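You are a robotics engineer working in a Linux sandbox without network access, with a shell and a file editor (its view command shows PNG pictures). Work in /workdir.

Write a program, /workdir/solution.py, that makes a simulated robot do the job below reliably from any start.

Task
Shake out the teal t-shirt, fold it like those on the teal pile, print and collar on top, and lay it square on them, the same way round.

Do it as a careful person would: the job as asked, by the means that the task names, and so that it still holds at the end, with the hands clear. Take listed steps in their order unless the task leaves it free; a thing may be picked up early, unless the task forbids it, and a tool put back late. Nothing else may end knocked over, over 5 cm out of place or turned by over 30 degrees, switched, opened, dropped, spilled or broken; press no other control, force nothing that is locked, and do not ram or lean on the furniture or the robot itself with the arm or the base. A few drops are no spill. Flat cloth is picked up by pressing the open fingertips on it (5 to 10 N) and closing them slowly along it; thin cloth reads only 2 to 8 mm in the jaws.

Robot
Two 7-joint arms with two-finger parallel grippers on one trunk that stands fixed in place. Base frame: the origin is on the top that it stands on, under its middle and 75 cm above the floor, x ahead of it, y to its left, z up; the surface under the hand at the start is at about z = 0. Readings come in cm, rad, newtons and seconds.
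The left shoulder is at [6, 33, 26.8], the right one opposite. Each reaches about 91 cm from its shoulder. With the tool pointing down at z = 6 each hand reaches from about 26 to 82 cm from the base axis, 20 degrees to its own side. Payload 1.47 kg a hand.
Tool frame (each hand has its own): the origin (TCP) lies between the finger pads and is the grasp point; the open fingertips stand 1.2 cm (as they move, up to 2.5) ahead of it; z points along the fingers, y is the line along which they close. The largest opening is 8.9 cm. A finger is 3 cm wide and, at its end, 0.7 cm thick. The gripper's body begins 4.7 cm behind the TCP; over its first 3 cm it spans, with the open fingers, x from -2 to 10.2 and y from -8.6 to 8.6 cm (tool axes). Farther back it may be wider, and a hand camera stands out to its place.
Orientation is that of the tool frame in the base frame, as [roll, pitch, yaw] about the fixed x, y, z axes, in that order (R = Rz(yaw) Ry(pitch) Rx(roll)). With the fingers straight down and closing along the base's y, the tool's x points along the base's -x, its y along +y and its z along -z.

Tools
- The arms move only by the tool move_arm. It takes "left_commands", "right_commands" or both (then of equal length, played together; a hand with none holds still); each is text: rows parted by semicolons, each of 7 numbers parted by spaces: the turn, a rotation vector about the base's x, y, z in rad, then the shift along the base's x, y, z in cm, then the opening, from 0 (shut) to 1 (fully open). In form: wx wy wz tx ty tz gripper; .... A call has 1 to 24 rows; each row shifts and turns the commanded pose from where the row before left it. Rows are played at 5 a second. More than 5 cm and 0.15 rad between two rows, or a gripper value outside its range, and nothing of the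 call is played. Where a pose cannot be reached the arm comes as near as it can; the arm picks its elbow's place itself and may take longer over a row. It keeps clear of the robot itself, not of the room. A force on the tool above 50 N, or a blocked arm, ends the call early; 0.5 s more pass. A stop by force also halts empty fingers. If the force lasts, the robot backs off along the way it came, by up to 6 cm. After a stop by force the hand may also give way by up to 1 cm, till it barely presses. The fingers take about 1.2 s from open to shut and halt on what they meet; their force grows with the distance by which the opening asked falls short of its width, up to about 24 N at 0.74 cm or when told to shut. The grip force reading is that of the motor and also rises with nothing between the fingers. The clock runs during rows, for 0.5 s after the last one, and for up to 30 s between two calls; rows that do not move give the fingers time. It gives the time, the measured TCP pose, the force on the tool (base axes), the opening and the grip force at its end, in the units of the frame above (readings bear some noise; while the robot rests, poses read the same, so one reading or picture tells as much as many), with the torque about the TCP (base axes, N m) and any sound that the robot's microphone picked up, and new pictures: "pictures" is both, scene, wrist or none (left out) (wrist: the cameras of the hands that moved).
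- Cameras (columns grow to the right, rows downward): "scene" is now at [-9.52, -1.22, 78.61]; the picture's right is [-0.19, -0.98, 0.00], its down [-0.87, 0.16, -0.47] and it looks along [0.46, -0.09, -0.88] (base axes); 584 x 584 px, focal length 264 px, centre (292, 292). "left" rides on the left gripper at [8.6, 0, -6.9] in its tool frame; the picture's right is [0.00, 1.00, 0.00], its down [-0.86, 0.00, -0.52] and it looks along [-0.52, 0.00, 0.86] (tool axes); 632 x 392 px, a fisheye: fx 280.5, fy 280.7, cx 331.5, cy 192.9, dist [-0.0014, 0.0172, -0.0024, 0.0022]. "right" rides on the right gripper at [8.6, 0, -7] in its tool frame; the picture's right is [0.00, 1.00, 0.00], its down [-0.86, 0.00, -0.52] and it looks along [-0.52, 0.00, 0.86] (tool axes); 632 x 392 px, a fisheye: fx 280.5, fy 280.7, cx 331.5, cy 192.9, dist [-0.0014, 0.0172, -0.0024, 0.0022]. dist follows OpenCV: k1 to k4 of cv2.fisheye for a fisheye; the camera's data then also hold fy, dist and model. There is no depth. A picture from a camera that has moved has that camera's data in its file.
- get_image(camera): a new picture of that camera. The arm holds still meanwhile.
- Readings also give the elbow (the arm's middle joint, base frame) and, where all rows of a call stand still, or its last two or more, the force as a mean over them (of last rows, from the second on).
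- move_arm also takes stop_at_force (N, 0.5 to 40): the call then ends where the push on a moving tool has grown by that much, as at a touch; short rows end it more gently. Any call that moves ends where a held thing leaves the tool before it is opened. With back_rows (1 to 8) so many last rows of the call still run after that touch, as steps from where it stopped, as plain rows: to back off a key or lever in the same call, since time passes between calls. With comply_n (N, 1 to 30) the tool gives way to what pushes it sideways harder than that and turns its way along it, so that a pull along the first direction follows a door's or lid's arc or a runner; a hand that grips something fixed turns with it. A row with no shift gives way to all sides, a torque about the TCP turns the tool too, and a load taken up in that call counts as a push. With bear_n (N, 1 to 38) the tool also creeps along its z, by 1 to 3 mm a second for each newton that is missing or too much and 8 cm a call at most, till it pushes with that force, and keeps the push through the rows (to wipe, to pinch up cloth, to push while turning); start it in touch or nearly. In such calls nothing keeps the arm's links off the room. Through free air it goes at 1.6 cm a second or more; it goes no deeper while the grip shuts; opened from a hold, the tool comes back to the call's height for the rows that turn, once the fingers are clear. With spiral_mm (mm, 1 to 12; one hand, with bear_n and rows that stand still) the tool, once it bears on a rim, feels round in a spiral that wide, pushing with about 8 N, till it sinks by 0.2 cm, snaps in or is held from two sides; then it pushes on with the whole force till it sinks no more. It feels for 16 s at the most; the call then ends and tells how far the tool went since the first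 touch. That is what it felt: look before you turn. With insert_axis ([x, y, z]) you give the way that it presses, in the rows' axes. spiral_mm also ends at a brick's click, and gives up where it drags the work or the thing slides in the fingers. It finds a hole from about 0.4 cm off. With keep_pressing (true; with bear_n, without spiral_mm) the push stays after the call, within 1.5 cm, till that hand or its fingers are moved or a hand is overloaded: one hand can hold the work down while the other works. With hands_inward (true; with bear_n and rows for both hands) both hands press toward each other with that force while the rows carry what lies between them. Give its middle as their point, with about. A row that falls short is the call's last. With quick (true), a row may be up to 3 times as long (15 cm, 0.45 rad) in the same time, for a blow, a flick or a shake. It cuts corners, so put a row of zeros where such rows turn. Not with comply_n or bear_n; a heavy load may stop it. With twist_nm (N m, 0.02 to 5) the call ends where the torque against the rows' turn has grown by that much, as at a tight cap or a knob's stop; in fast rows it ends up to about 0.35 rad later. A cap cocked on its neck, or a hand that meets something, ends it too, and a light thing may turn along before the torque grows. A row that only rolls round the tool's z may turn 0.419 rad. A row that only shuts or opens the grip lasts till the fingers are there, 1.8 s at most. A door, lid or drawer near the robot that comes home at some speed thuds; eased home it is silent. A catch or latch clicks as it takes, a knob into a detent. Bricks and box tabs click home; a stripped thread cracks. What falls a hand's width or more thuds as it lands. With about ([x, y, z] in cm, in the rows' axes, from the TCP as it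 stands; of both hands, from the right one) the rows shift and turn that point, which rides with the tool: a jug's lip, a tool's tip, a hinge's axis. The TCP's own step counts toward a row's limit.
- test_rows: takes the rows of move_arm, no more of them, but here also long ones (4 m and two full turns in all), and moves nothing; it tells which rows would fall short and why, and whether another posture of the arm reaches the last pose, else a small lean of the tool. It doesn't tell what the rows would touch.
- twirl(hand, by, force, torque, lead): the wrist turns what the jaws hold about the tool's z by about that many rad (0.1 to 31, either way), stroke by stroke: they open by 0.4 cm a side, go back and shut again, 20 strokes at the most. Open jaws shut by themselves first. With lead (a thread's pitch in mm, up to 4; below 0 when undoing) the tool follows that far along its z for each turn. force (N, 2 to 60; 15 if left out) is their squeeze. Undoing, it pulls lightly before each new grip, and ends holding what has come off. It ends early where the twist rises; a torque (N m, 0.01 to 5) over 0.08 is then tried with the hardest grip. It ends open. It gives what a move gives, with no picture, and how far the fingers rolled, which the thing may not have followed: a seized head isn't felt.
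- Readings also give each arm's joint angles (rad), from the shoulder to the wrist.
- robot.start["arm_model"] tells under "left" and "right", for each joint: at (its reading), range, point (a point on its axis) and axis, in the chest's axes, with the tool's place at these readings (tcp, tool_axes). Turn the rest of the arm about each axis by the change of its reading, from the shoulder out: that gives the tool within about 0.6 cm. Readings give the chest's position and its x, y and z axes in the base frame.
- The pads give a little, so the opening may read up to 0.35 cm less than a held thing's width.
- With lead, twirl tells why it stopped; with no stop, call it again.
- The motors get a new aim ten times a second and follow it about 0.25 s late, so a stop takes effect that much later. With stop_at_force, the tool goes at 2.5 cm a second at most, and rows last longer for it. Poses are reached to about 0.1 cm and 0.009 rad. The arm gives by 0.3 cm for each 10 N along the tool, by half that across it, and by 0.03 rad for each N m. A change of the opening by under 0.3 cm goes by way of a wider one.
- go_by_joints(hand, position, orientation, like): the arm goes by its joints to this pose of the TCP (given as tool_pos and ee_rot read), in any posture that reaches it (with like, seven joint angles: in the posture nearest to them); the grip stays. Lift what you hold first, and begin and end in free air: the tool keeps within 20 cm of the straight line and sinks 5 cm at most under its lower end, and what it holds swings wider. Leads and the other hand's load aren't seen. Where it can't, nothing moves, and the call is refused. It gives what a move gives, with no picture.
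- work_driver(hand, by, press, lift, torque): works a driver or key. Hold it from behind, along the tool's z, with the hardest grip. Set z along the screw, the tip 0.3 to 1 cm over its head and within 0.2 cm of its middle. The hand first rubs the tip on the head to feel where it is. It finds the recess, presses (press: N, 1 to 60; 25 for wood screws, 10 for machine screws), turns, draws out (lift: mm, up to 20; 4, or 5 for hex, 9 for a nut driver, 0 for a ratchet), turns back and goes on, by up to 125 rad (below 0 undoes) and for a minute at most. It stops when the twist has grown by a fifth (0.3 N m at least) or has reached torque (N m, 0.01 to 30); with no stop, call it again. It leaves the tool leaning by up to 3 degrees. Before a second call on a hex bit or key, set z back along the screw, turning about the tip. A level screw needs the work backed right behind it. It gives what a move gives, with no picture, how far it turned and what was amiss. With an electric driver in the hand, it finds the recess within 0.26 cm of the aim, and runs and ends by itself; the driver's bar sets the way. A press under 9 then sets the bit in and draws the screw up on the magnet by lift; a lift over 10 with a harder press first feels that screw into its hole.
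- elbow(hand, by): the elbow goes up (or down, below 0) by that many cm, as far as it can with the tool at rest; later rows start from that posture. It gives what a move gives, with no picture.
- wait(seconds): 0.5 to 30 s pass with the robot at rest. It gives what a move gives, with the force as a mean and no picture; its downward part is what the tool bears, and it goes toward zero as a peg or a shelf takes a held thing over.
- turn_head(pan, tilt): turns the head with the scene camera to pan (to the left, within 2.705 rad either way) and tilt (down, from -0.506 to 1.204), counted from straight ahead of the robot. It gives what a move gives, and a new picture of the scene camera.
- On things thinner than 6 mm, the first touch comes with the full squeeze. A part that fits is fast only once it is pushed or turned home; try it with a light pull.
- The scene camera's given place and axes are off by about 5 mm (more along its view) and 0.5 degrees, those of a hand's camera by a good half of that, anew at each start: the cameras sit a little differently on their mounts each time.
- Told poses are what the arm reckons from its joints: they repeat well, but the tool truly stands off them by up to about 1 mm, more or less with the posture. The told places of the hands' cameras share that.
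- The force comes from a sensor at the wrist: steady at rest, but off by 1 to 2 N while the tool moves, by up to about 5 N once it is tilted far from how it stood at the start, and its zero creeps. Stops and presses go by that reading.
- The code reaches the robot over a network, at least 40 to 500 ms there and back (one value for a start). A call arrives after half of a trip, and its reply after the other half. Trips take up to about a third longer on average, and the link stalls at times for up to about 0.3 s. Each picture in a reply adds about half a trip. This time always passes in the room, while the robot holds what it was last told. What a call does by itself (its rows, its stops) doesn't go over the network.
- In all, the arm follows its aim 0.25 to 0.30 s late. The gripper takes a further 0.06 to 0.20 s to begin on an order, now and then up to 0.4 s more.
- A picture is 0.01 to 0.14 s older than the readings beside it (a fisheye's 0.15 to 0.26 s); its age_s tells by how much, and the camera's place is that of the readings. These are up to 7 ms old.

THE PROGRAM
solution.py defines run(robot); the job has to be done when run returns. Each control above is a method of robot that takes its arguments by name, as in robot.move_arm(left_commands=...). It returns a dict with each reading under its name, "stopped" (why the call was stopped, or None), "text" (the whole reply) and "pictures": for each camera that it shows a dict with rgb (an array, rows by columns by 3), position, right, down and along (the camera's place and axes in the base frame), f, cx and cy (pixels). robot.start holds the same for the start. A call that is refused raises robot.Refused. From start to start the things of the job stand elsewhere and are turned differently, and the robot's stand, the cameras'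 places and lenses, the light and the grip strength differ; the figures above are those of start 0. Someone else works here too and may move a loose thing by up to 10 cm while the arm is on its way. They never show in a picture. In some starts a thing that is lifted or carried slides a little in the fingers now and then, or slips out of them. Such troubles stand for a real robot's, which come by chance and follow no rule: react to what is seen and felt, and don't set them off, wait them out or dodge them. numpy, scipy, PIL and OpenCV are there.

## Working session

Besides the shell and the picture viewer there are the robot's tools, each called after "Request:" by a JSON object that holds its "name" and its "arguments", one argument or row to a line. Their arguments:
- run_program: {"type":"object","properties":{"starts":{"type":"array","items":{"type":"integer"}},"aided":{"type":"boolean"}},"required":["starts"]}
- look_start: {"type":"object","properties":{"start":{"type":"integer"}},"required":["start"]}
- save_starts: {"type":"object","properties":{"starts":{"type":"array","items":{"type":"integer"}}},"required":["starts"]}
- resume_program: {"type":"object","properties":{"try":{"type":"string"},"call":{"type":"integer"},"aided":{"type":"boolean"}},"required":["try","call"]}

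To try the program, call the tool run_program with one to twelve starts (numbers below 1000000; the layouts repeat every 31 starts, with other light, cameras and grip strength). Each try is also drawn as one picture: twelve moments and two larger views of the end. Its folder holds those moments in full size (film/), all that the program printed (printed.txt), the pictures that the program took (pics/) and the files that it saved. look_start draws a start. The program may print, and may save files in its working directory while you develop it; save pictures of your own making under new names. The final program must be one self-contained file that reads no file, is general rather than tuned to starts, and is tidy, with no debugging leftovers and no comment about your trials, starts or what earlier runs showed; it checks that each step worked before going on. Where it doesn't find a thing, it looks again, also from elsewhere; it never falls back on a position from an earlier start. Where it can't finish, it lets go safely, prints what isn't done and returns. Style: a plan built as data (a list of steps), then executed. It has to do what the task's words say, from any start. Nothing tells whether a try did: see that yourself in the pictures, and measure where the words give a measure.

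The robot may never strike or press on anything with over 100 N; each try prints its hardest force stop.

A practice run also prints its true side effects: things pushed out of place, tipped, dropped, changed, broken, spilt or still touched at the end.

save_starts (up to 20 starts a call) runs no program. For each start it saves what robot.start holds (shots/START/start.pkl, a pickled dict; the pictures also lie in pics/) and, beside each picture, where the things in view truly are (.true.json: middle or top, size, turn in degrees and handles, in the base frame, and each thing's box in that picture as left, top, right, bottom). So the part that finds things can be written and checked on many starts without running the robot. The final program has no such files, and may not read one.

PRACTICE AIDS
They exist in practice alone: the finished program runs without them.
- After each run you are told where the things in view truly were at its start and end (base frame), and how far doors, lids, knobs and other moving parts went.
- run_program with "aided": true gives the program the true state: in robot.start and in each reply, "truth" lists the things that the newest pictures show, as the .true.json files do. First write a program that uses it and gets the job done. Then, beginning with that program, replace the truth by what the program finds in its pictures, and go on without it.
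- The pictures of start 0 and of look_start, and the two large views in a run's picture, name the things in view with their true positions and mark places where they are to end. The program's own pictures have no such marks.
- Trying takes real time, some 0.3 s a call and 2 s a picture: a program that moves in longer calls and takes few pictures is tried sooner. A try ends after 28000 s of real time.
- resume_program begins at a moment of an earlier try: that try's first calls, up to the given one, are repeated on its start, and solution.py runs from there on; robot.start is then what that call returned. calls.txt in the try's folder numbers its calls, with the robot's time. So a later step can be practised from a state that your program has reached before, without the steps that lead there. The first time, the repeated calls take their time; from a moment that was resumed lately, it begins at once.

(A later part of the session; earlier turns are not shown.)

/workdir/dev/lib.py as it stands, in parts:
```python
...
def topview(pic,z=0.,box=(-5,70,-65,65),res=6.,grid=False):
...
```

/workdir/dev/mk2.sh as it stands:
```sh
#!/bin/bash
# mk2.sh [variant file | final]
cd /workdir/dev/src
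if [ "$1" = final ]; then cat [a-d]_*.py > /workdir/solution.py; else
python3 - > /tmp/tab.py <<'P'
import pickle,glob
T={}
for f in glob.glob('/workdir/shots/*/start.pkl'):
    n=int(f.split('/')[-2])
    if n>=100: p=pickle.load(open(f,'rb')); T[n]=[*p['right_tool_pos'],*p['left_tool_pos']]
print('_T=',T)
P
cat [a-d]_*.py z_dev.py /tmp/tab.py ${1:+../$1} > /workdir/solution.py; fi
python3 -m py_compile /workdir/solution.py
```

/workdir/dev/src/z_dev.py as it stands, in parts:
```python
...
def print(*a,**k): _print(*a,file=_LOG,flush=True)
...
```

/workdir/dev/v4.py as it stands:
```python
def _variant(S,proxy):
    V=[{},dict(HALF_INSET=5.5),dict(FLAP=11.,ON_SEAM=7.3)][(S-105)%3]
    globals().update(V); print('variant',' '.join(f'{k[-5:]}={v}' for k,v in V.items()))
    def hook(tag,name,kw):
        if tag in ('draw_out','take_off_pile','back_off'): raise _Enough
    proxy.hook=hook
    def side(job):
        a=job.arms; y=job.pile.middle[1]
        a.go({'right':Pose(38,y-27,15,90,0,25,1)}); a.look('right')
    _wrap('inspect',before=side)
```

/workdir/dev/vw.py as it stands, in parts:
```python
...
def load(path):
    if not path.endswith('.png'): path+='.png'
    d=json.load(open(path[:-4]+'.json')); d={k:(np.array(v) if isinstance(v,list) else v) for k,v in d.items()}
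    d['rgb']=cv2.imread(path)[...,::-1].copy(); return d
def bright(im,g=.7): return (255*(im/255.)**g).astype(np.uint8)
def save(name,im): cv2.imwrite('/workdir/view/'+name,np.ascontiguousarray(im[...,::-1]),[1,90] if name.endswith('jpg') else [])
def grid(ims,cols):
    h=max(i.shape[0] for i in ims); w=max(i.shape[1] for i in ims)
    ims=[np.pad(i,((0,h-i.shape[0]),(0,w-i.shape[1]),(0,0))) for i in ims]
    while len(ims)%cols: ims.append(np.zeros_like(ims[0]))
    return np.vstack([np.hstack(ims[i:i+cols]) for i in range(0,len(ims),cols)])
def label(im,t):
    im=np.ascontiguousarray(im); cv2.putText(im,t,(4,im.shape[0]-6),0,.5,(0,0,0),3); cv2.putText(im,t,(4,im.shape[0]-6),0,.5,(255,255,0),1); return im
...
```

View /workdir/view/v.jpg

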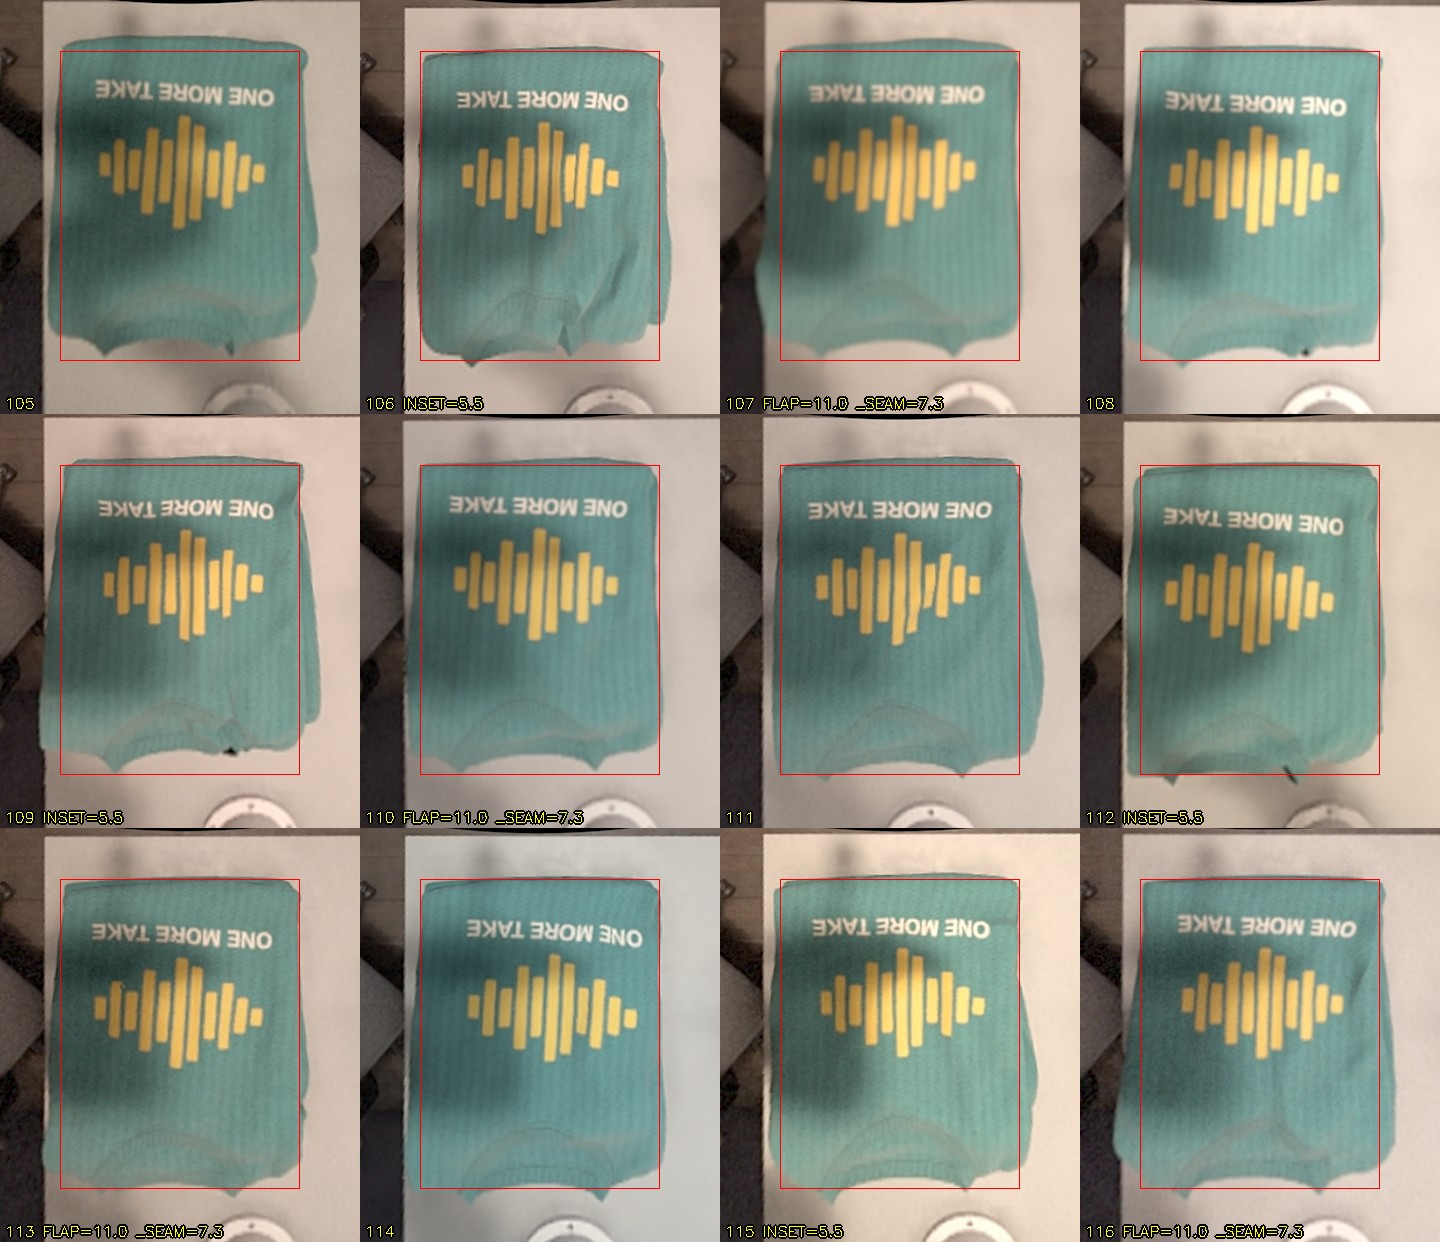

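```bash
cd /workdir/runs; for s in 105 107 111; do grep truth 019_start$s/log.txt | tail -1; done; cat 019_start105/log.txt | cut -c1-260 | grep -v truth; cat /workdir/shots/105/pics/*scene.true.json | head -c 2500
```

```text
   truth {"centre": [38.5, 41.3, 5.2], "corners": [[54.3, 28.4, 5.4], [54.1, 54.3, 6.8], [21.8, 55.9, 4.4], [22.1, 27.4, 3.7]], "top_z": 7.7, "own_corners": [[25.8, 34.5, 4.6], [25.1, 44.2, 4.6], [31.5, 43.1, 5.4], [27.9, 39.2, 5.8]], "lies_open": 0.29, "neck": [20.5, 42.7, 4.1]}
   truth {"centre": [38.0, 42.4, 5.3], "corners": [[53.6, 28.5, 4.8], [54.0, 54.9, 4.3], [21.1, 56.9, 4.6], [21.6, 28.8, 4.5]], "top_z": 7.7, "own_corners": [[24.9, 38.4, 5.1], [22.6, 46.0, 4.5], [29.2, 40.7, 4.4], [28.6, 44.1, 5.5]], "lies_open": 0.29, "neck": [20.0, 43.3, 4.1]}
   truth {"centre": [37.5, 36.4, 5.1], "corners": [[54.4, 24.5, 5.9], [52.6, 49.9, 5.8], [20.6, 50.5, 4.8], [22.0, 22.8, 5.3]], "top_z": 7.3, "own_corners": [[23.1, 27.6, 5.3], [22.2, 39.2, 4.3], [28.8, 36.3, 4.7], [28.4, 39.8, 5.6]], "lies_open": 0.29, "neck": [20.1, 37.6, 4.1]}
layout 105
variant 
#1 survey look scene
#2 [2.7/5] take_by_side go_by_joints: l[32.  17.2 19.9] w8.88 F[-0.2  0.5 -0.3] e[ 1 35 56] q7 -1.2 r[ 37.5 -11.3  34.4] w8.88 F[ 0.1 -0.2 -0.2] e[  4 -38  56] q7 -2.4 
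#3 [8.3/11] take_by_side go_by_joints: l[32.  17.2 20. ] w8.88 F[-0.5  0.2 -0.6] e[ 1 35 56] q7 -1.2 r[ 39.  -24.5  24. ] w8.88 F[ 0.2 -0.2  0.2] e[ -3 -31  55] q7 1.7 
#4 take_by_side look right
neck [ 24.7 -25. ]
#5 take_by_side look left
#6 [11.1/28] take_by_side : l[30.7 15.5  3.5] w6.96 F[ 0.7 -0.4 -0.7] e[ 7 31 57] q7 -1.0 r[ 43.3 -23.9   3.4] w3.96 F[ 0.2  0.2 -0.3] e[ 15 -32  55] q7 1.8 
#7 take_by_side look left
#8 take_by_side look right
#9 [18.3/263] take_by_side pinch: l[30.8 15.4  2.7] w0.48 F[-0.5 -0.3  7. ] e[ 8 31 56] q7 -1.0 r[ 43.5 -24.    2.8] w0.40 F[0.7 0.1 6.3] e[ 15 -32  55] q7 1.8 
#10 [23.4/431] shake_out : l[67.7 17.2 51.7] w0.44 F[ 0.4 -1.4 -0.4] e[13 31 56] q7 -1.1 r[ 67.8 -38.6  51.7] w0.36 F[ 0.4  0.9 -0.8] e[ 11 -34  56] q7 1.4 
#11 [26.0/500] shake_out : l[68.1 17.1 40.9] w0.44 F[ 0.7 -1.1  2.7] e[12 31 56] q7 -1.0 r[ 68.  -38.6  40.9] w0.36 F[0.2 0.1 0.9] e[ 10 -33  56] q7 1.4 
#12 [31.4/666] spread : l[19.  17.3  4.1] w0.28 F[ 0.4 -0.3 -0.9] e[12 30 56] q7 -1.3 r[ 23.6 -38.7   4.1] w0.36 F[ 0.9 -0.2  0.3] e[ 13 -34  56] q7 1.5 
#13 [32.9/701] spread : l[18.8 17.2  5. ] w4.00 F[-0.2  0.2 -0.8] e[10 30 56] q7 -1.3 r[ 23.5 -38.6   5. ] w3.96 F[ 0.7 -0.4  0. ] e[ 12 -34  56] q7 1.5 
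#14 [34.0/722] spread : l[21.9 17.2 11.1] w4.00 F[-0.1  0.1 -1.1] e[ 7 31 56] q7 -1.3 r[ 26.5 -38.6  11. ] w3.96 F[ 0.5 -0.5  0. ] e[  9 -34  56] q7 1.5 
#15 [36.2/738] take_by_fold_line : l[43.1 15.3 29.9] w4.00 F[ 0.6  0.3 -0.1] e[ 4 32 56] q7 -1.2 r[ 43.  -36.7  37. ] w3.96 F[ 1.  -0.4 -0.6] e[  1 -32  56] q7 1.5 
#16 take_by_fold_line look right
neck [ 36.5 -44.5]
#17 take_by_fold_line look left
#18 [40.4/760] take_by_fold_line : l[47.  19.4  3.5] w4.40 F[ 0.3 -0.2 -0.1] e[18 31 54] q7 -1.2 r[ 49.6 -38.5   3.5] w3.96 F[ 0.5 -0.1  0. ] e[ 18 -35  54] q7 1.4 
#19 take_by_fold_line look left
#20 take_by_fold_line look right
#21 [44.6/840] take_by_fold_line pinch: l[47.2 19.4  2.8] w0.40 F[-0.3  0.1  7.1] e[18 31 54] q7 -1.2 r[ 49.7 -38.4   2.7] w0.36 F[-1.2 -0.4  7.3] e[ 19 -35  54] q7 1.5 
#22 [47.8/946] fold_sides : l[49.4 18.3 53.5] w0.40 F[ 1.1 -1.1 -1.2] e[ 6 32 57] q7 -1.2 r[ 49.4 -41.6  53.6] w0.36 F[ 0.4  0.8 -1.1] e[  5 -33  57] q7 1.4 
#23 [51.0/1022] fold_sides : l[28.  18.2 31. ] w0.36 F[ 0.  -0.5 -1.1] e[ 0 33 56] q7 -1.2 r[ 28.4 -41.7  30.1] w0.36 F[ 0.7  0.1 -0.7] e[ -1 -32  56] q7 1.3 
#24 [54.3/1121] fold_sides : l[54.5 18.4  4.5] w0.36 F[ 0.4 -0.7  0. ] e[31 29 42] q7 -1.3 r[ 54.3 -41.7   4.6] w0.36 F[ 1.1 -0.2  1. ] e[ 31 -36  43] q7 1.5 
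#25 [56.7/1179] fold_sides : l[54.5 18.3  4.5] w2.68 F[ 0.   0.2 -0.6] e[31 29 42] q7 -1.3 r[ 53.9 -41.6   4.4] w2.64 F[ 0.5 -0.5  0.3] e[ 30 -36  44] q7 1.5 
#26 [58.0/1210] fold_sides : l[57.5 18.2  9. ] w2.68 F[ 0.3  0.3 -0.4] e[32 29 40] q7 -1.3 r[ 57.1 -41.7   9. ] w2.64 F[ 0.5 -0.6 -0.1] e[ 31 -36  42] q7 1.5 
#27 [62.4/1215] take_by_half_line : l[45.  40.1 38. ] w8.88 F[ 0.2  0.2 -0.5] e[ 3 33 56] q7 -0.2 r[ 49.  -11.7  36. ] w8.88 F[ 0.1 -0.1 -0.4] e[ 11 -31  56] q7 0.4 
#28 take_by_half_line look left
pile [55.09, 41.15] 0.68
#29 take_by_half_line look right
strip collar [ 40.9 -46.3] dir 89.2 L 67.9 8:-12.9/13.2 20:-12.5/13.8 35:-13.0/14.0 50:-13.0/14.2 63:-13.1/13.7
#30 [67.3/1233] take_by_half_line : l[ 31.9 -10.8   3.8] w6.76 F[ 0.4 -0.6  0.2] e[22 24 50] q7 1.7 r[ 49.8 -10.    3.7] w6.80 F[ 0.4 -0.3  0.2] e[ 24 -29  50] q7 0.4 
#31 take_by_half_line look left
#32 take_by_half_line look right
#33 [71.7/1389] take_by_half_line pinch: l[ 32.5 -10.7   3.1] w0.80 F[0.7 1.4 8.7] e[22 23 50] q7 1.7 r[49.8 -9.9  3.1] w0.76 F[0.4 0.  8.2] e[ 24 -29  50] q7 0.4 
#34 [75.2/1534] halve : l[28.4 -9.2 41.6] w0.76 F[ 1.3 -1.5 -0.4] e[-6 31 54] q7 0.7 r[ 46.8 -10.1  42. ] w0.76 F[-0.8 -0.4 -0.9] e[ 16 -29  54] q7 0.4 
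#35 [76.5/1571] halve elbow: l[28.4 -9.2 41.6] w0.76 F[ 0.8 -1.5 -0.1] e[-4 34 55] q7 0.8 r[ 46.8 -10.1  42. ] w0.76 F[-0.7 -0.1 -0.9] e[ 16 -29  54] q7 0.4 
#36 [79.6/1674] lay_on_pile : l[28.7 25.3 44. ] w0.76 F[ 0.3 -0.7 -0.7] e[-3 41 54] q7 -0.6 r[38.5 10.5 44.4] w0.72 F[ 0.2 -0.1 -0.3] e[ 16 -25  54] q7 1.8 
#37 [82.6/1760] lay_on_pile : l[21.5 49.9 42.4] w0.76 F[ 0.  -2.2 -1. ] e[-1 46 53] q7 -1.6 r[20.2 30.8 42.5] w0.72 F[ 0.2  2.4 -0.6] e[ 12 -22  54] q7 2.8 
#38 [87.8/1947] lay_on_pile : l[53.1 50.2  8.7] w0.76 F[-0.1 -2.9 -0.3] e[22 53 41] q7 -1.5 r[52.1 30.8  8.6] w0.72 F[-0.8  3.   0.7] e[ 28 -16  37] q7 2.2 
#39 [89.3/1993] lay_on_pile : l[53.  50.5  8.8] w2.64 F[ 0.1 -0.4 -0.7] e[22 54 41] q7 -1.5 r[52.3 30.8  8.5] w2.64 F[ 0.6 -0.4  0.2] e[ 28 -16  36] q7 2.2 
#40 [90.6/2023] lay_on_pile : l[55.  51.3 15.8] w2.64 F[-0.1  0.3 -0.1] e[24 52 42] q7 -1.5 r[51.2 25.9 14.5] w2.64 F[0.4 0.5 0.2] e[ 27 -20  43] q7 2.1 
#41 [92.8/2032] pat_flat : l[55.  51.2 15.7] w2.64 F[ 0.1  0.3 -0.7] e[24 52 42] q7 -1.5 r[44.1  6.  26. ] w8.88 F[-0.2  0.1  0.3] e[ 16 -26  54] q7 2.4 
#42 [97.5/2054] pat_flat : l[52.3 49.6 14.8] w5.36 F[-0.1  0.   0. ] e[13 44 54] q7 -0.1 r[44.  6. 26.] w8.88 F[ 0.3 -0.1 -0.2] e[ 16 -26  54] q7 2.4 
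#43 [100.7/2071] pat_flat : l[52.8 32.6 14.8] w5.36 F[ 0.2 -0.1 -0.2] e[14 39 55] q7 0.2 r[44.  6. 26.] w8.88 F[ 0.3  0.3 -0.1] e[ 16 -26  54] q7 2.4 
#44 [104.1/2084] pat_flat : l[32.8 49.3 15.2] w5.36 F[ 0.4  0.2 -0.5] e[10 26 56] q7 -0.6 r[44.   6.  25.9] w8.88 F[-0.2  0.  -0.3] e[ 16 -26  54] q7 2.4 
#45 [106.9/2098] pat_flat : l[33.  32.4 15.2] w5.36 F[ 0.2  0.1 -0.6] e[ 4 18 53] q7 -0.4 r[44.  6. 26.] w8.88 F[ 0.1 -0.1 -0.3] e[ 16 -26  54] q7 2.4 
#46 [108.6/2099] ? : l[33.  32.4 15.3] w5.36 F[ 0.3  0.6 -0.9] e[ 4 18 53] q7 -0.4 r[37.9 13.9 15. ] w8.88 F[-0.4 -0.2 -0.6] e[ 16 -26  54] q7 2.2 
#47 ? look right
#48 [111.1/2105] inspect : l[45. 41. 40.] w8.84 F[-0.1  0.5 -0.6] e[ 7 24 55] q7 -0.5 r[37.9 13.9 15. ] w8.88 F[ 0.1  0.1 -0.2] e[ 16 -26  54] q7 2.2 
#49 inspect look left
The shirt lies folded on the pile.
{"time_s": 0.0, "things": [{"name": "teal t-shirt", "centre": [27.6, -1.9, 2.1], "corners": [[51.9, -20.8, 0.5], [31.2, 21.4, 0.2], [7.8, 2.4, 0.2], [31.5, -27.8, 0.2]], "top_z": 11.7, "own_corners": [[20.0, 1.2, 0.2], [31.2, 21.4, 0.2], [48.7, -13.8, 1.8], [11.4, 6.2, 0.3]], "lies_open": 0.4, "neck": [25.0, -23.4, 0.2], "box": [203, 227, 326, 340]}, {"name": "folded teal t-shirt", "centre": [36.7, 41.4, 2.9], "size": [28.6, 37.2, 2.0], "yaw": 91.0, "tilt": 0, "foot_top_z": [2.0, 3.9], "box": [101, 248, 187, 341]}, {"name": "folded teal t-shirt", "centre": [34.9, 40.9, 0.9], "size": [28.6, 37.2, 2.0], "yaw": 89.0, "tilt": 0, "foot_top_z": [-0.4, 2.2], "box": [141, 252, 189, 342]}]}
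```

```bash
cd /workdir/dev; cat e9.py; cat vw.py; python3 e9.py 19 105 107 109 110 111 113 114 116
```

```text
import sys
from vw import *
run=int(sys.argv[1]); S=[int(a) for a in sys.argv[2:]]
ims=[]
for s in S:
    d=glob.glob(f'/workdir/runs/{run:03d}_start{s}')[0]
    p=load(sorted(glob.glob(d+'/pics/*_right.png'))[-1])
    im=bright(p['rgb'],.6)[::-1,::-1][60:260,120:480]
    ims.append(label(cv2.resize(im,None,fx=1.45,fy=1.45,interpolation=cv2.INTER_CUBIC),str(s)))
save('v.jpg',grid(ims,3))
import sys,json,glob,os
sys.path.insert(0,'/workdir/dev')
from lib import *
def load(path):
    if not path.endswith('.png'): path+='.png'
    d=json.load(open(path[:-4]+'.json')); d={k:(np.array(v) if isinstance(v,list) else v) for k,v in d.items()}
    d['rgb']=cv2.imread(path)[...,::-1].copy(); return d
def bright(im,g=.7): return (255*(im/255.)**g).astype(np.uint8)
def save(name,im): cv2.imwrite('/workdir/view/'+name,np.ascontiguousarray(im[...,::-1]),[1,90] if name.endswith('jpg') else [])
def grid(ims,cols):
    h=max(i.shape[0] for i in ims); w=max(i.shape[1] for i in ims)
    ims=[np.pad(i,((0,h-i.shape[0]),(0,w-i.shape[1]),(0,0))) for i in ims]
    while len(ims)%cols: ims.append(np.zeros_like(ims[0]))
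    return np.vstack([np.hstack(ims[i:i+cols]) for i in range(0,len(ims),cols)])
def label(im,t):
    im=np.ascontiguousarray(im); cv2.putText(im,t,(4,im.shape[0]-6),0,.5,(0,0,0),3); cv2.putText(im,t,(4,im.shape[0]-6),0,.5,(255,255,0),1); return im
def rundir(n):
    return sorted(glob.glob(f'/workdir/runs/{int(n):03d}_*'))[0]
def nth(run,s,cam,k):
    return load(sorted(glob.glob(f'/workdir/runs/{run:03d}_start{s}*/pics/*_{cam}.png'))[k])
if __name__=='__main__':
    # vw.py RUN cols scale pattern...
    d=rundir(sys.argv[1]); cols=int(sys.argv[2]); sc=float(sys.argv[3]); ims=[]
    for pat in sys.argv[4:]:
        top=pat.startswith('T'); pat=pat.lstrip('T')
        for f in sorted(glob.glob(f'{d}/pics/{pat}*.png') if not pat.startswith('F') else glob.glob(f'{d}/film/{pat[1:]}*')):
            if pat.startswith('F'): im=cv2.imread(f)[...,::-1]
            else:
                p=load(f); im=topview(p,0.5,grid=True) if top else p['rgb']
            ims.append(label(cv2.resize(bright(im),None,fx=sc,fy=sc,interpolation=cv2.INTER_AREA if sc<1 else cv2.INTER_CUBIC),os.path.basename(f)[:-4]))
    save('v.jpg',grid(ims,cols))
```

View /workdir/view/v.jpg

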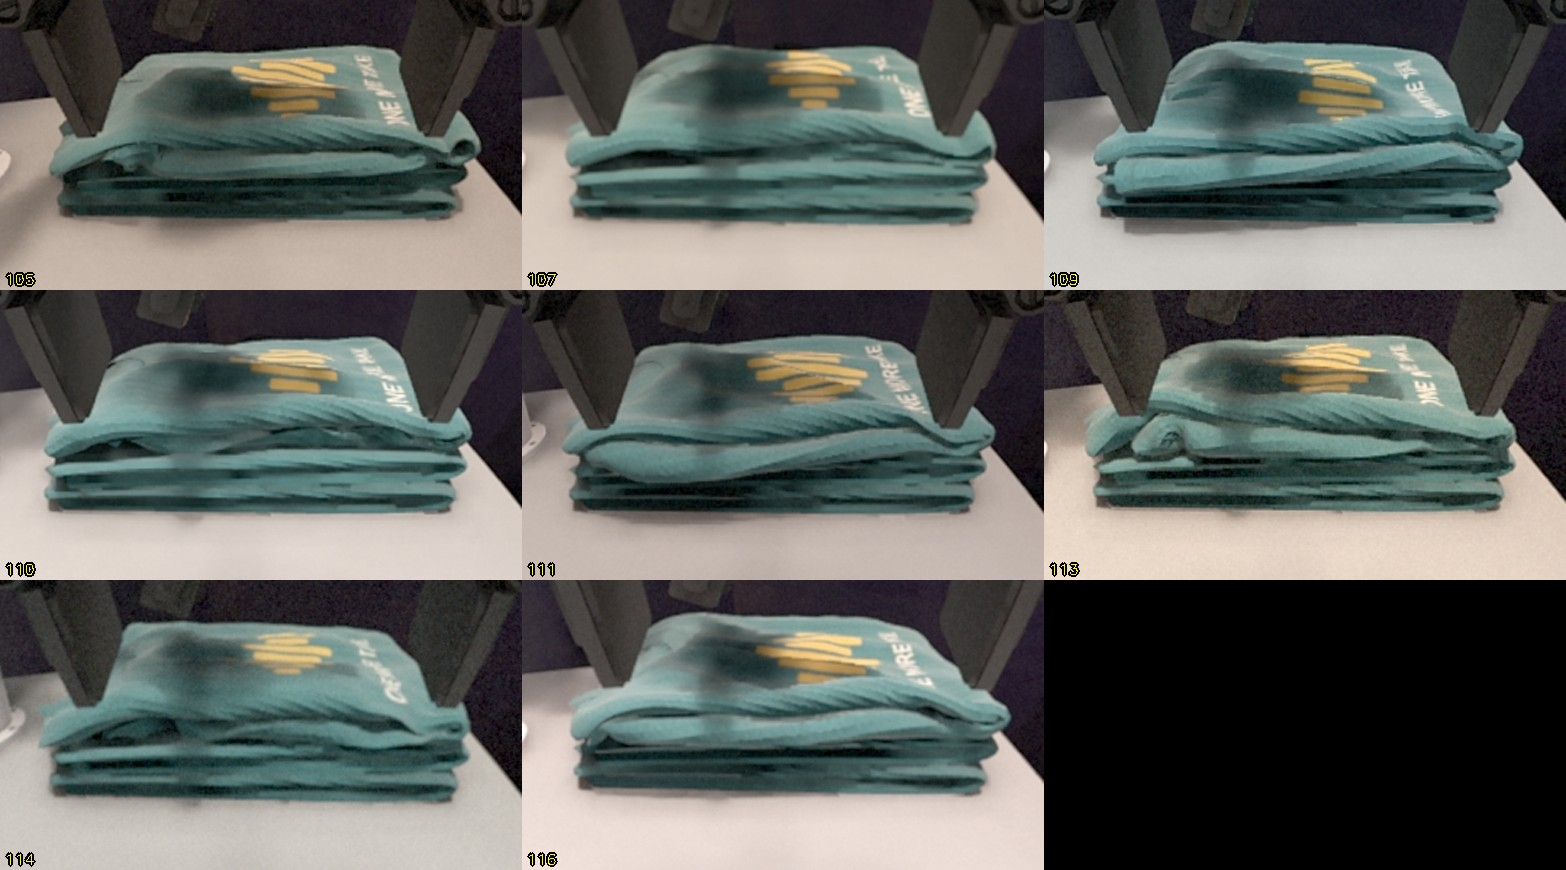

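```bash
cd /workdir/dev; cat > e13.py <<'E'
import re,glob,json,sys,numpy as np
np.set_printoptions(precision=1,suppress=True,linewidth=200)
run=int(sys.argv[1])
for d in sorted(glob.glob(f'/workdir/runs/{run:03d}_start*'),key=lambda d:int(d.split('start')[1])):
    s=d.split('start')[1]; log=open(d+'/log.txt').read(); L=log.split('\n')
    var=(re.findall(r'variant (.*)',log) or [''])[0]
    T=[json.loads(l[9:]) for l in L if l.startswith('   truth')]
    if not T: continue
    m=re.findall(r'pile \[([\d.]+), ([\d.]+)\]',log)
    if not m: continue
    yp=min((41.4,36.4,31.4),key=lambda y:abs(y-float(m[-1][1])))
    t=T[-1]; a=np.radians(1); R=np.array([[np.cos(a),np.sin(a)],[-np.sin(a),np.cos(a)]])
    f=lambda p:R@(np.array(p[:2])-(36.7,yp))
    C=np.array([f(c) for c in t['corners']]); far=C[C[:,0]>0]; near=C[C[:,0]<0]
    far=far[np.argsort(far[:,1])]; near=near[np.argsort(near[:,1])]
    print(s,'far',far.ravel(),'near',near.ravel(),'W %.1f %.1f'%(np.ptp(far[:,1]),np.ptp(near[:,1])),'neck',f(t['neck']),'hem',f(t['own_corners'][0]),f(t['own_corners'][1]),'top',t['top_z'],'pilefold',m[-1],var)
E
python3 e13.py 19
```

```text
105 far [ 17.4 -13.3  17.6  12.6] near [-14.8 -13.7 -14.6  14.8] W 25.9 28.5 neck [-16.2   1.6] hem [-11.   -6.7] [-11.5   3. ] top 7.7 pilefold ('55.09', '41.15') 
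106 far [ 15.8 -14.1  16.7  13. ] near [-15.1 -11.  -15.7  13. ] W 27.1 24.0 neck [-16.9   0.9] hem [-12.6  -7.9] [-13.2   3.7] top 8.5 pilefold ('54.44', '41.5') INSET=5.5
107 far [ 16.7 -13.2  17.5  13.2] near [-15.3 -12.3 -15.3  15.8] W 26.4 28.1 neck [-16.7   2.2] hem [-11.9  -2.8] [-14.    4.8] top 7.7 pilefold ('54.96', '42.11') FLAP=11.0 _SEAM=7.3
108 far [ 16.6 -13.6  17.8  13.1] near [-16.2 -12.3 -15.6  16.1] W 26.7 28.4 neck [-17.2   1.8] hem [-11.5  -6.1] [-12.5   3.4] top 8.0 pilefold ('54.49', '41.61') 
109 far [ 16.8 -13.6  17.8  11.7] near [-12.2 -15.6 -14.5  16.1] W 25.3 31.6 neck [-15.9   0.8] hem [-11.7  -6.7] [-12.    9.8] top 8.1 pilefold ('54.62', '41.57') INSET=5.5
110 far [ 16.8 -12.7  17.7  12.8] near [-14.9 -12.5 -14.8  15.5] W 25.5 28.0 neck [-16.1   2.2] hem [-12.6  -5. ] [-14.   4.] top 7.9 pilefold ('54.64', '41.77') FLAP=11.0 _SEAM=7.3
111 far [ 17.5 -12.2  16.1  13.2] near [-14.9 -13.3 -15.9  14.4] W 25.4 27.7 neck [-16.6   1.5] hem [-13.8  -8.6] [-14.4   3.1] top 7.3 pilefold ('54.56', '36.76') 
112 far [ 16.3 -12.5  16.4  13.6] near [-15.7 -11.7 -16.4  15.1] W 26.1 26.8 neck [-17.6   3.3] hem [-13.3  -6.7] [-13.1   5.8] top 7.8 pilefold ('54.39', '41.97') INSET=5.5
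113 far [ 16.3 -13.   16.5  12.4] near [-15.6 -12.5 -15.1  16.6] W 25.4 29.1 neck [-17.5   2.3] hem [-13.5  -7.2] [-14.6   4.8] top 8.4 pilefold ('54.43', '42.1') FLAP=11.0 _SEAM=7.3
114 far [ 16.2 -13.3  16.1  13.2] near [-15.6 -13.2 -15.4  14.8] W 26.5 28.0 neck [-17.5   1.4] hem [-9.  -7.7] [-13.2   9.2] top 8.2 pilefold ('54.46', '36.69') 
115 far [ 16.9 -13.2  16.6  13.8] near [-15.  -13.8 -15.9  12.8] W 27.0 26.6 neck [-17.1   0.8] hem [-12.  -9.] [-14.2   5.7] top 7.8 pilefold ('54.57', '41.47') INSET=5.5
116 far [ 17.  -13.6  17.4  11.8] near [-14.8 -13.3 -15.6  13. ] W 25.4 26.3 neck [-16.7   1.4] hem [-14.   -6.9] [-11.7   7. ] top 7.8 pilefold ('54.49', '41.42') FLAP=11.0 _SEAM=7.3
```

```bash
cd /workdir/dev; python3 e13.py 18; python3 e13.py 16 | head -7; python3 e13.py 15 | head -12
```

```text
105 far [ 16.3 -14.4  17.6  12.2] near [-15.4 -13.1 -16.9  13.7] W 26.6 26.8 neck [-17.1   2. ] hem [-10.8  -8.5] [-12.2   1.6] top 7.9 pilefold ('55.13', '41.15') 
106 far [ 16.5 -12.9  16.7  13.1] near [-15.2 -12.5 -15.6  16.9] W 26.0 29.4 neck [-17.2   0.9] hem [-11.8  -9.9] [-13.2   6.2] top 7.8 pilefold ('54.42', '41.61') _GRIP=0.78 FORCE=8
107 far [ 16.6 -12.6  17.4  13. ] near [-13.6 -13.3 -14.8  16.8] W 25.6 30.0 neck [-15.5   2.7] hem [-14.4 -11.2] [-13.4   1.7] top 8.1 pilefold ('55.11', '41.92') INSET=5.4
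108 far [   8.8 -115.8   16.8 -110.7   10.7  -67.5] near [ -3.4 -72.2] W 48.3 0.0 neck [ 12.6 -79. ] hem [ 10.6 -94.2] [ 10.7 -67.5] top 5.5 pilefold ('54.42', '41.64') INSET=4.6 _GRIP=0.62
109 far [ 16.1 -13.1  17.2  12.6] near [-13.4 -15.3 -16.3  15.5] W 25.7 30.8 neck [-16.9   3.4] hem [-14.2 -13. ] [-13.7   1.9] top 8.0 pilefold ('54.64', '41.58') 
110 far [ 17.  -12.2  17.5  12.5] near [-13.  -14.1 -14.9  16.9] W 24.7 30.9 neck [-16.4   2.3] hem [-12.2 -10.5] [-14.1   2.1] top 7.9 pilefold ('54.74', '41.87') _GRIP=0.78 FORCE=8
111 far [ 16.8 -13.   17.6  12.7] near [-13.5 -13.2 -15.2  16.6] W 25.7 29.7 neck [-16.6   3.8] hem [-12.7 -13. ] [-13.8   0.3] top 7.6 pilefold ('54.82', '36.66') INSET=5.4
105 far [ 16.3 -13.9  17.5  12.6] near [-14.9 -10.4 -15.4  12.2] W 26.5 22.6 neck [-16.3   0.4] hem [-10.6  -5.5] [-8.1  4.6] top 8.8 pilefold ('55.11', '41.37') DRAG=0
107 far [ 17.3 -12.   17.1  13. ] near [-14.8 -12.6 -16.2  11.6] W 25.0 24.2 neck [-16.   -0.5] hem [-11.7  -5.9] [-11.8   3.6] top 8.5 pilefold ('54.65', '42.02') DRAG=5
108 far [ 16.7 -13.2  16.1  13.7] near [-14.8 -13.7 -15.   13. ] W 26.9 26.7 neck [-17.3  -1.5] hem [-13.3  -9.4] [-12.4   3.6] top 8.1 pilefold ('54.49', '41.82') SKEW=0
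109 far [ 16.2 -14.2  17.3  12.8] near [-15.3 -14.  -16.5   9.9] W 27.0 23.9 neck [-17.2  -0.9] hem [-14.3 -10.2] [-13.    4.7] top 8.9 pilefold ('54.68', '41.55') _INSET=5.0 _WIDTH=24.8
110 far [ 17.2 -11.7  16.7  13.2] near [-13.9 -12.1 -13.3  15.2] W 24.9 27.3 neck [-16.1   2.4] hem [-11.1  -8.7] [-10.6   4.3] top 7.9 pilefold ('54.66', '41.88') DRAG=0 _INSET=5.0 _WIDTH=24.8 F_GRIP=0.75 _FORCE=7
111 far [ 16.5 -13.2  16.2  13. ] near [-15.  -12.  -15.7  12.1] W 26.2 24.1 neck [-16.5   1.3] hem [-12.3 -10.3] [-13.3   3.9] top 7.9 pilefold ('54.78', '36.64') F_GRIP=0.7 _FORCE=7Traceback (most recent call last):
  File "/workdir/dev/e13.py", line 16, in <module>
    print(s,'far',far.ravel(),'near',near.ravel(),'W %.1f %.1f'%(np.ptp(far[:,1]),np.ptp(near[:,1])),'neck',f(t['neck']),'hem',f(t['own_corners'][0]),f(t['own_corners'][1]),'top',t['top_z'],'pilefold',m[-1],var)
                                                                                  ~~~~~~^^^^^^^^^^^
    return _methods._ptp(a, axis=axis, out=out, **kwargs)
           ~~~~~~~~~~~~~^^^^^^^^^^^^^^^^^^^^^^^^^^^^^^^^^
    umr_maximum(a, axis, None, out, keepdims),
    ~~~~~~~~~~~^^^^^^^^^^^^^^^^^^^^^^^^^^^^^^
ValueError: zero-size array to reduction operation maximum which has no identity
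```

```bash
cd /workdir/dev; cat > e14.py <<'E'
from vw import *
ims=[]
for s,z in ((108,3.9),(108,3.0),(113,3.9)):
    d=f'/workdir/runs/019_start{s}'
    y=41.4
    best=[f for f in sorted(glob.glob(d+'/pics/*_left.png')) if abs(load(f)['position'][1]-y)<4 and load(f)['position'][2]>40]
    p=load(best[0]); print(p['position'])
    r=13.
    im=np.ascontiguousarray(bright(topview(p,z,box=(14,60,y-20,y+20),res=r),.6))
    a=np.radians(1); R=np.array([[np.cos(a),-np.sin(a)],[np.sin(a),np.cos(a)]])
    P=np.array([(36.7,y)+R@(i*18.6,j*14.3) for i,j in((1,1),(1,-1),(-1,-1),(-1,1))])
    px=np.stack([(y+20-P[:,1])*r,(60-P[:,0])*r],1).astype(np.int32)
    cv2.polylines(im,[px],True,(255,0,0),1)
    ims.append(label(im,f'{s} z={z}'))
save('v.jpg',grid(ims,3))
E
python3 e14.py
```

```text
[53.58 41.44 45.03]
[53.58 41.44 45.03]
[53.56 42.21 44.97]
```

View /workdir/view/v.jpg

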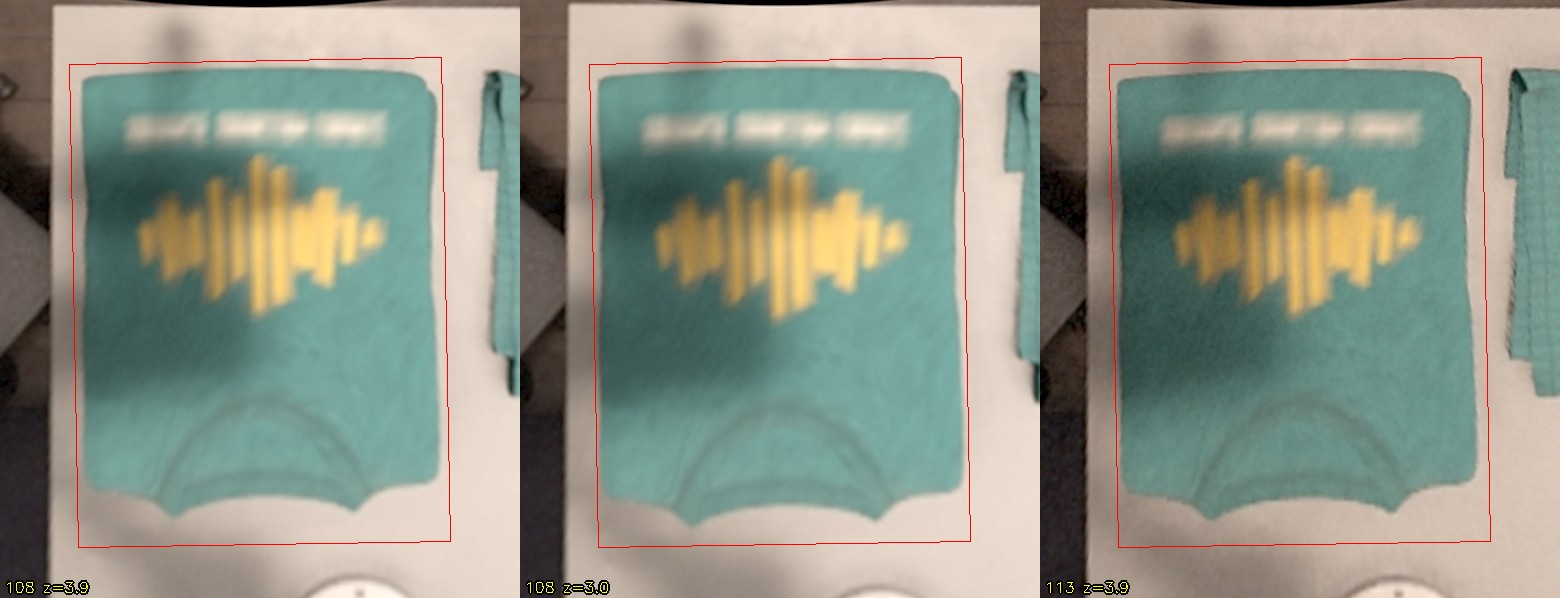

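View /workdir/runs/019_start110/film.png

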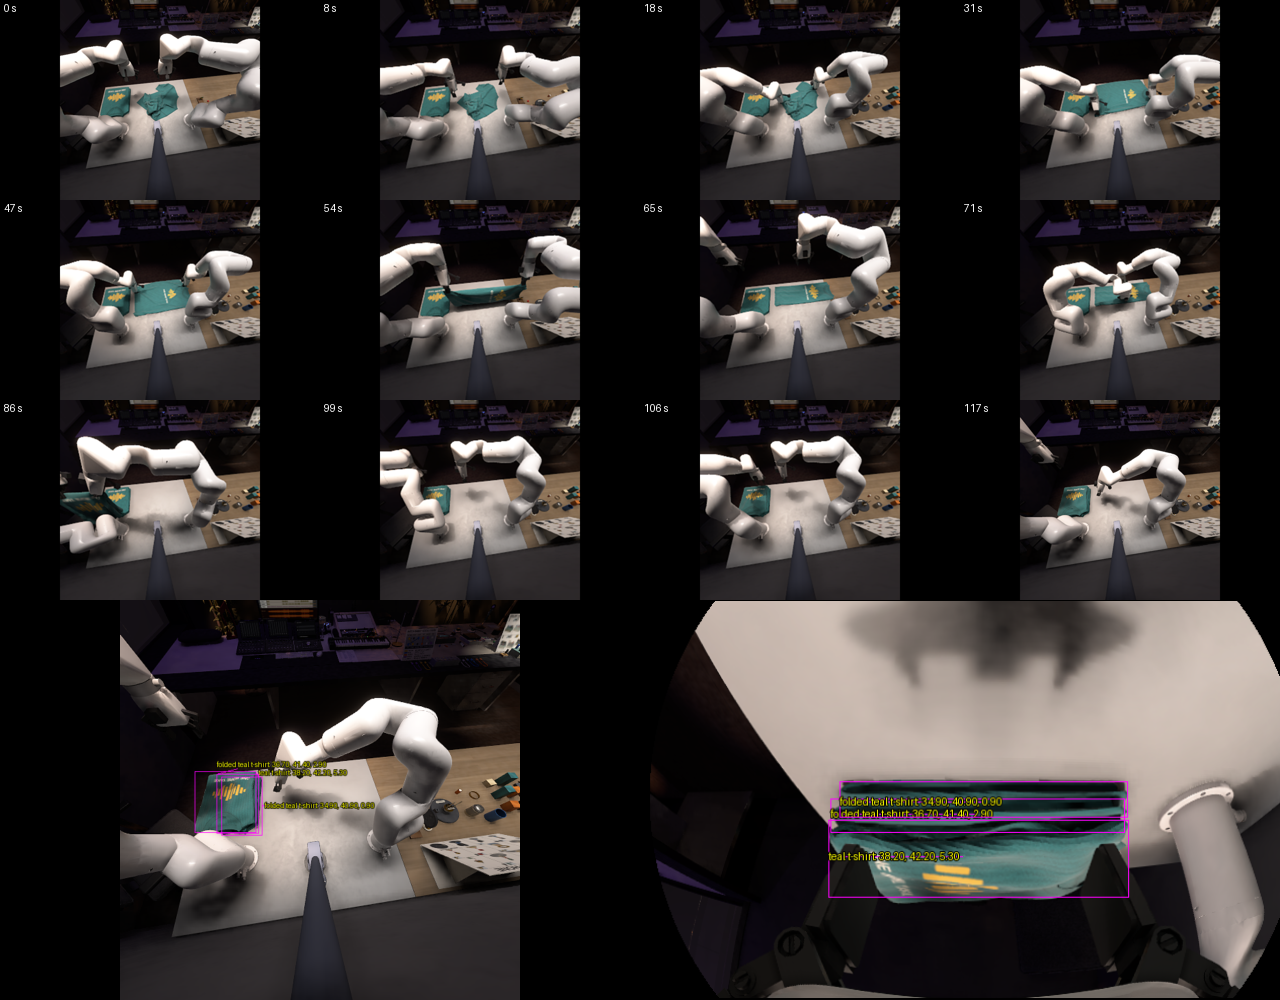

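```bash
cd /workdir/dev; sed -i 's/^FLAP, ON_SEAM = .*/FLAP, ON_SEAM = 11.0, 7.3/; s/^SKEW, DRAG, LAST_BACK = .*/SKEW, DRAG, LAST_BACK = 1, 2.5, 25/' src/d_steps.py
sed -i 's/^    V=.*/    V=[{},dict(ON_SEAM=6.6,COLLAR_WIDTH=24.6),dict(SKEW=0,ON_SEAM=6.9,COLLAR_WIDTH=24.6,HEM_WIDTH=25.6,FLAP=11.5)][(S-105)%3]/' v4.py; ./mk2.sh v4.py; cd /tmp; python3 /workdir/dev/fake3.py 2>&1 | tail -3; head -20 /workdir/dev/fake3.py
```

```text
    n=int(sys.argv[1]); src=int(sys.argv[2]) if len(sys.argv)>2 else 0
          ~~~~~~~~^^^
IndexError: list index out of range
"""dry run: pictures of run 013, synthetic outlines in the recovery"""
import sys,glob; sys.path.insert(0,'/workdir/dev')
from fake import *; from vw import load
n=int(sys.argv[1]); src=int(sys.argv[2]) if len(sys.argv)>2 else 0
class F2(Fake):
    def __init__(s):
        super().__init__(n); s.P={c:[load(f) for f in sorted(glob.glob(f'/workdir/runs/013_start{src}/pics/*_{c}.png'))] for c in('left','right','scene')}
    def reply(s):
        r=super().reply()
        for h in s.q: r[h+'_width']=max(s.w[h],.7)
        return r
    def get_image(s,camera):
        fr=sys._getframe(); names=[]
        while fr: names.append(fr.f_code.co_name); fr=fr.f_back
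        k={'take_by_side':1,'take_by_fold_line':3,'take_by_half_line':5,'inspect':7}
        k=next((k[x] for x in names if x in k),1)+('take' in names); s.names=names
        r=s.reply(); r['pictures']={camera:s.P[camera][min(k,len(s.P[camera])-1)]}; return r
    def elbow(s,hand,by): return s.reply()
G={}; exec(compile(open('/workdir/solution.py').read(),'solution.py','exec'),G)
F=F2(); so=G['shirt_outline']; cnt=[0]
```

```bash
cd /tmp; python3 /workdir/dev/fake3.py 113 0 2>&1 | tail -3; tail -3 /tmp/log.txt | cut -c1-150; sed -n 20,60p /workdir/dev/fake3.py
```

```text
   !! right short 0.0 q7 2.75 q4 1.40
   !! right short 0.0 q7 2.74 q4 1.54
#47 [88.4/2] inspect : l[45.  41.7 40. ] w8.87 F[0. 0. 0.] e[ 4 33 57] q7 -0.2 r[38.  14.7 15. ] w8.87 F[0. 0. 0.] e[ 13 -23  54] q7 2.1 
#48 inspect look left
The shirt lies folded on the pile.
F=F2(); so=G['shirt_outline']; cnt=[0]
def shirt_outline(p,pile):
    lane=pile.middle[1]-50.8
    if 'take_by_shoulder' in F.names: P=[(60,lane+25),(28,lane+12),(33,lane-8),(45,lane-33),(58,lane-33)]
    elif 'draw_out' in F.names or 'take_by_ends' in F.names:
        cnt[0]+='end_pinch' not in F.names
        P=[[(44,lane+24),(34,lane),(44,-8),(52,lane)],[(45,lane-12),(37,lane-25),(47,lane-62),(54,lane-25)],[(44,lane+15),(36,lane-10),(47,lane-62),(55,lane-10)]][min(cnt[0]-1,2)]
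    else: return so(p,pile)
    return G['outlines'](G['filled'](np.array(P,float)),10)[0]
G['shirt_outline']=shirt_outline
G['run'](F)
```

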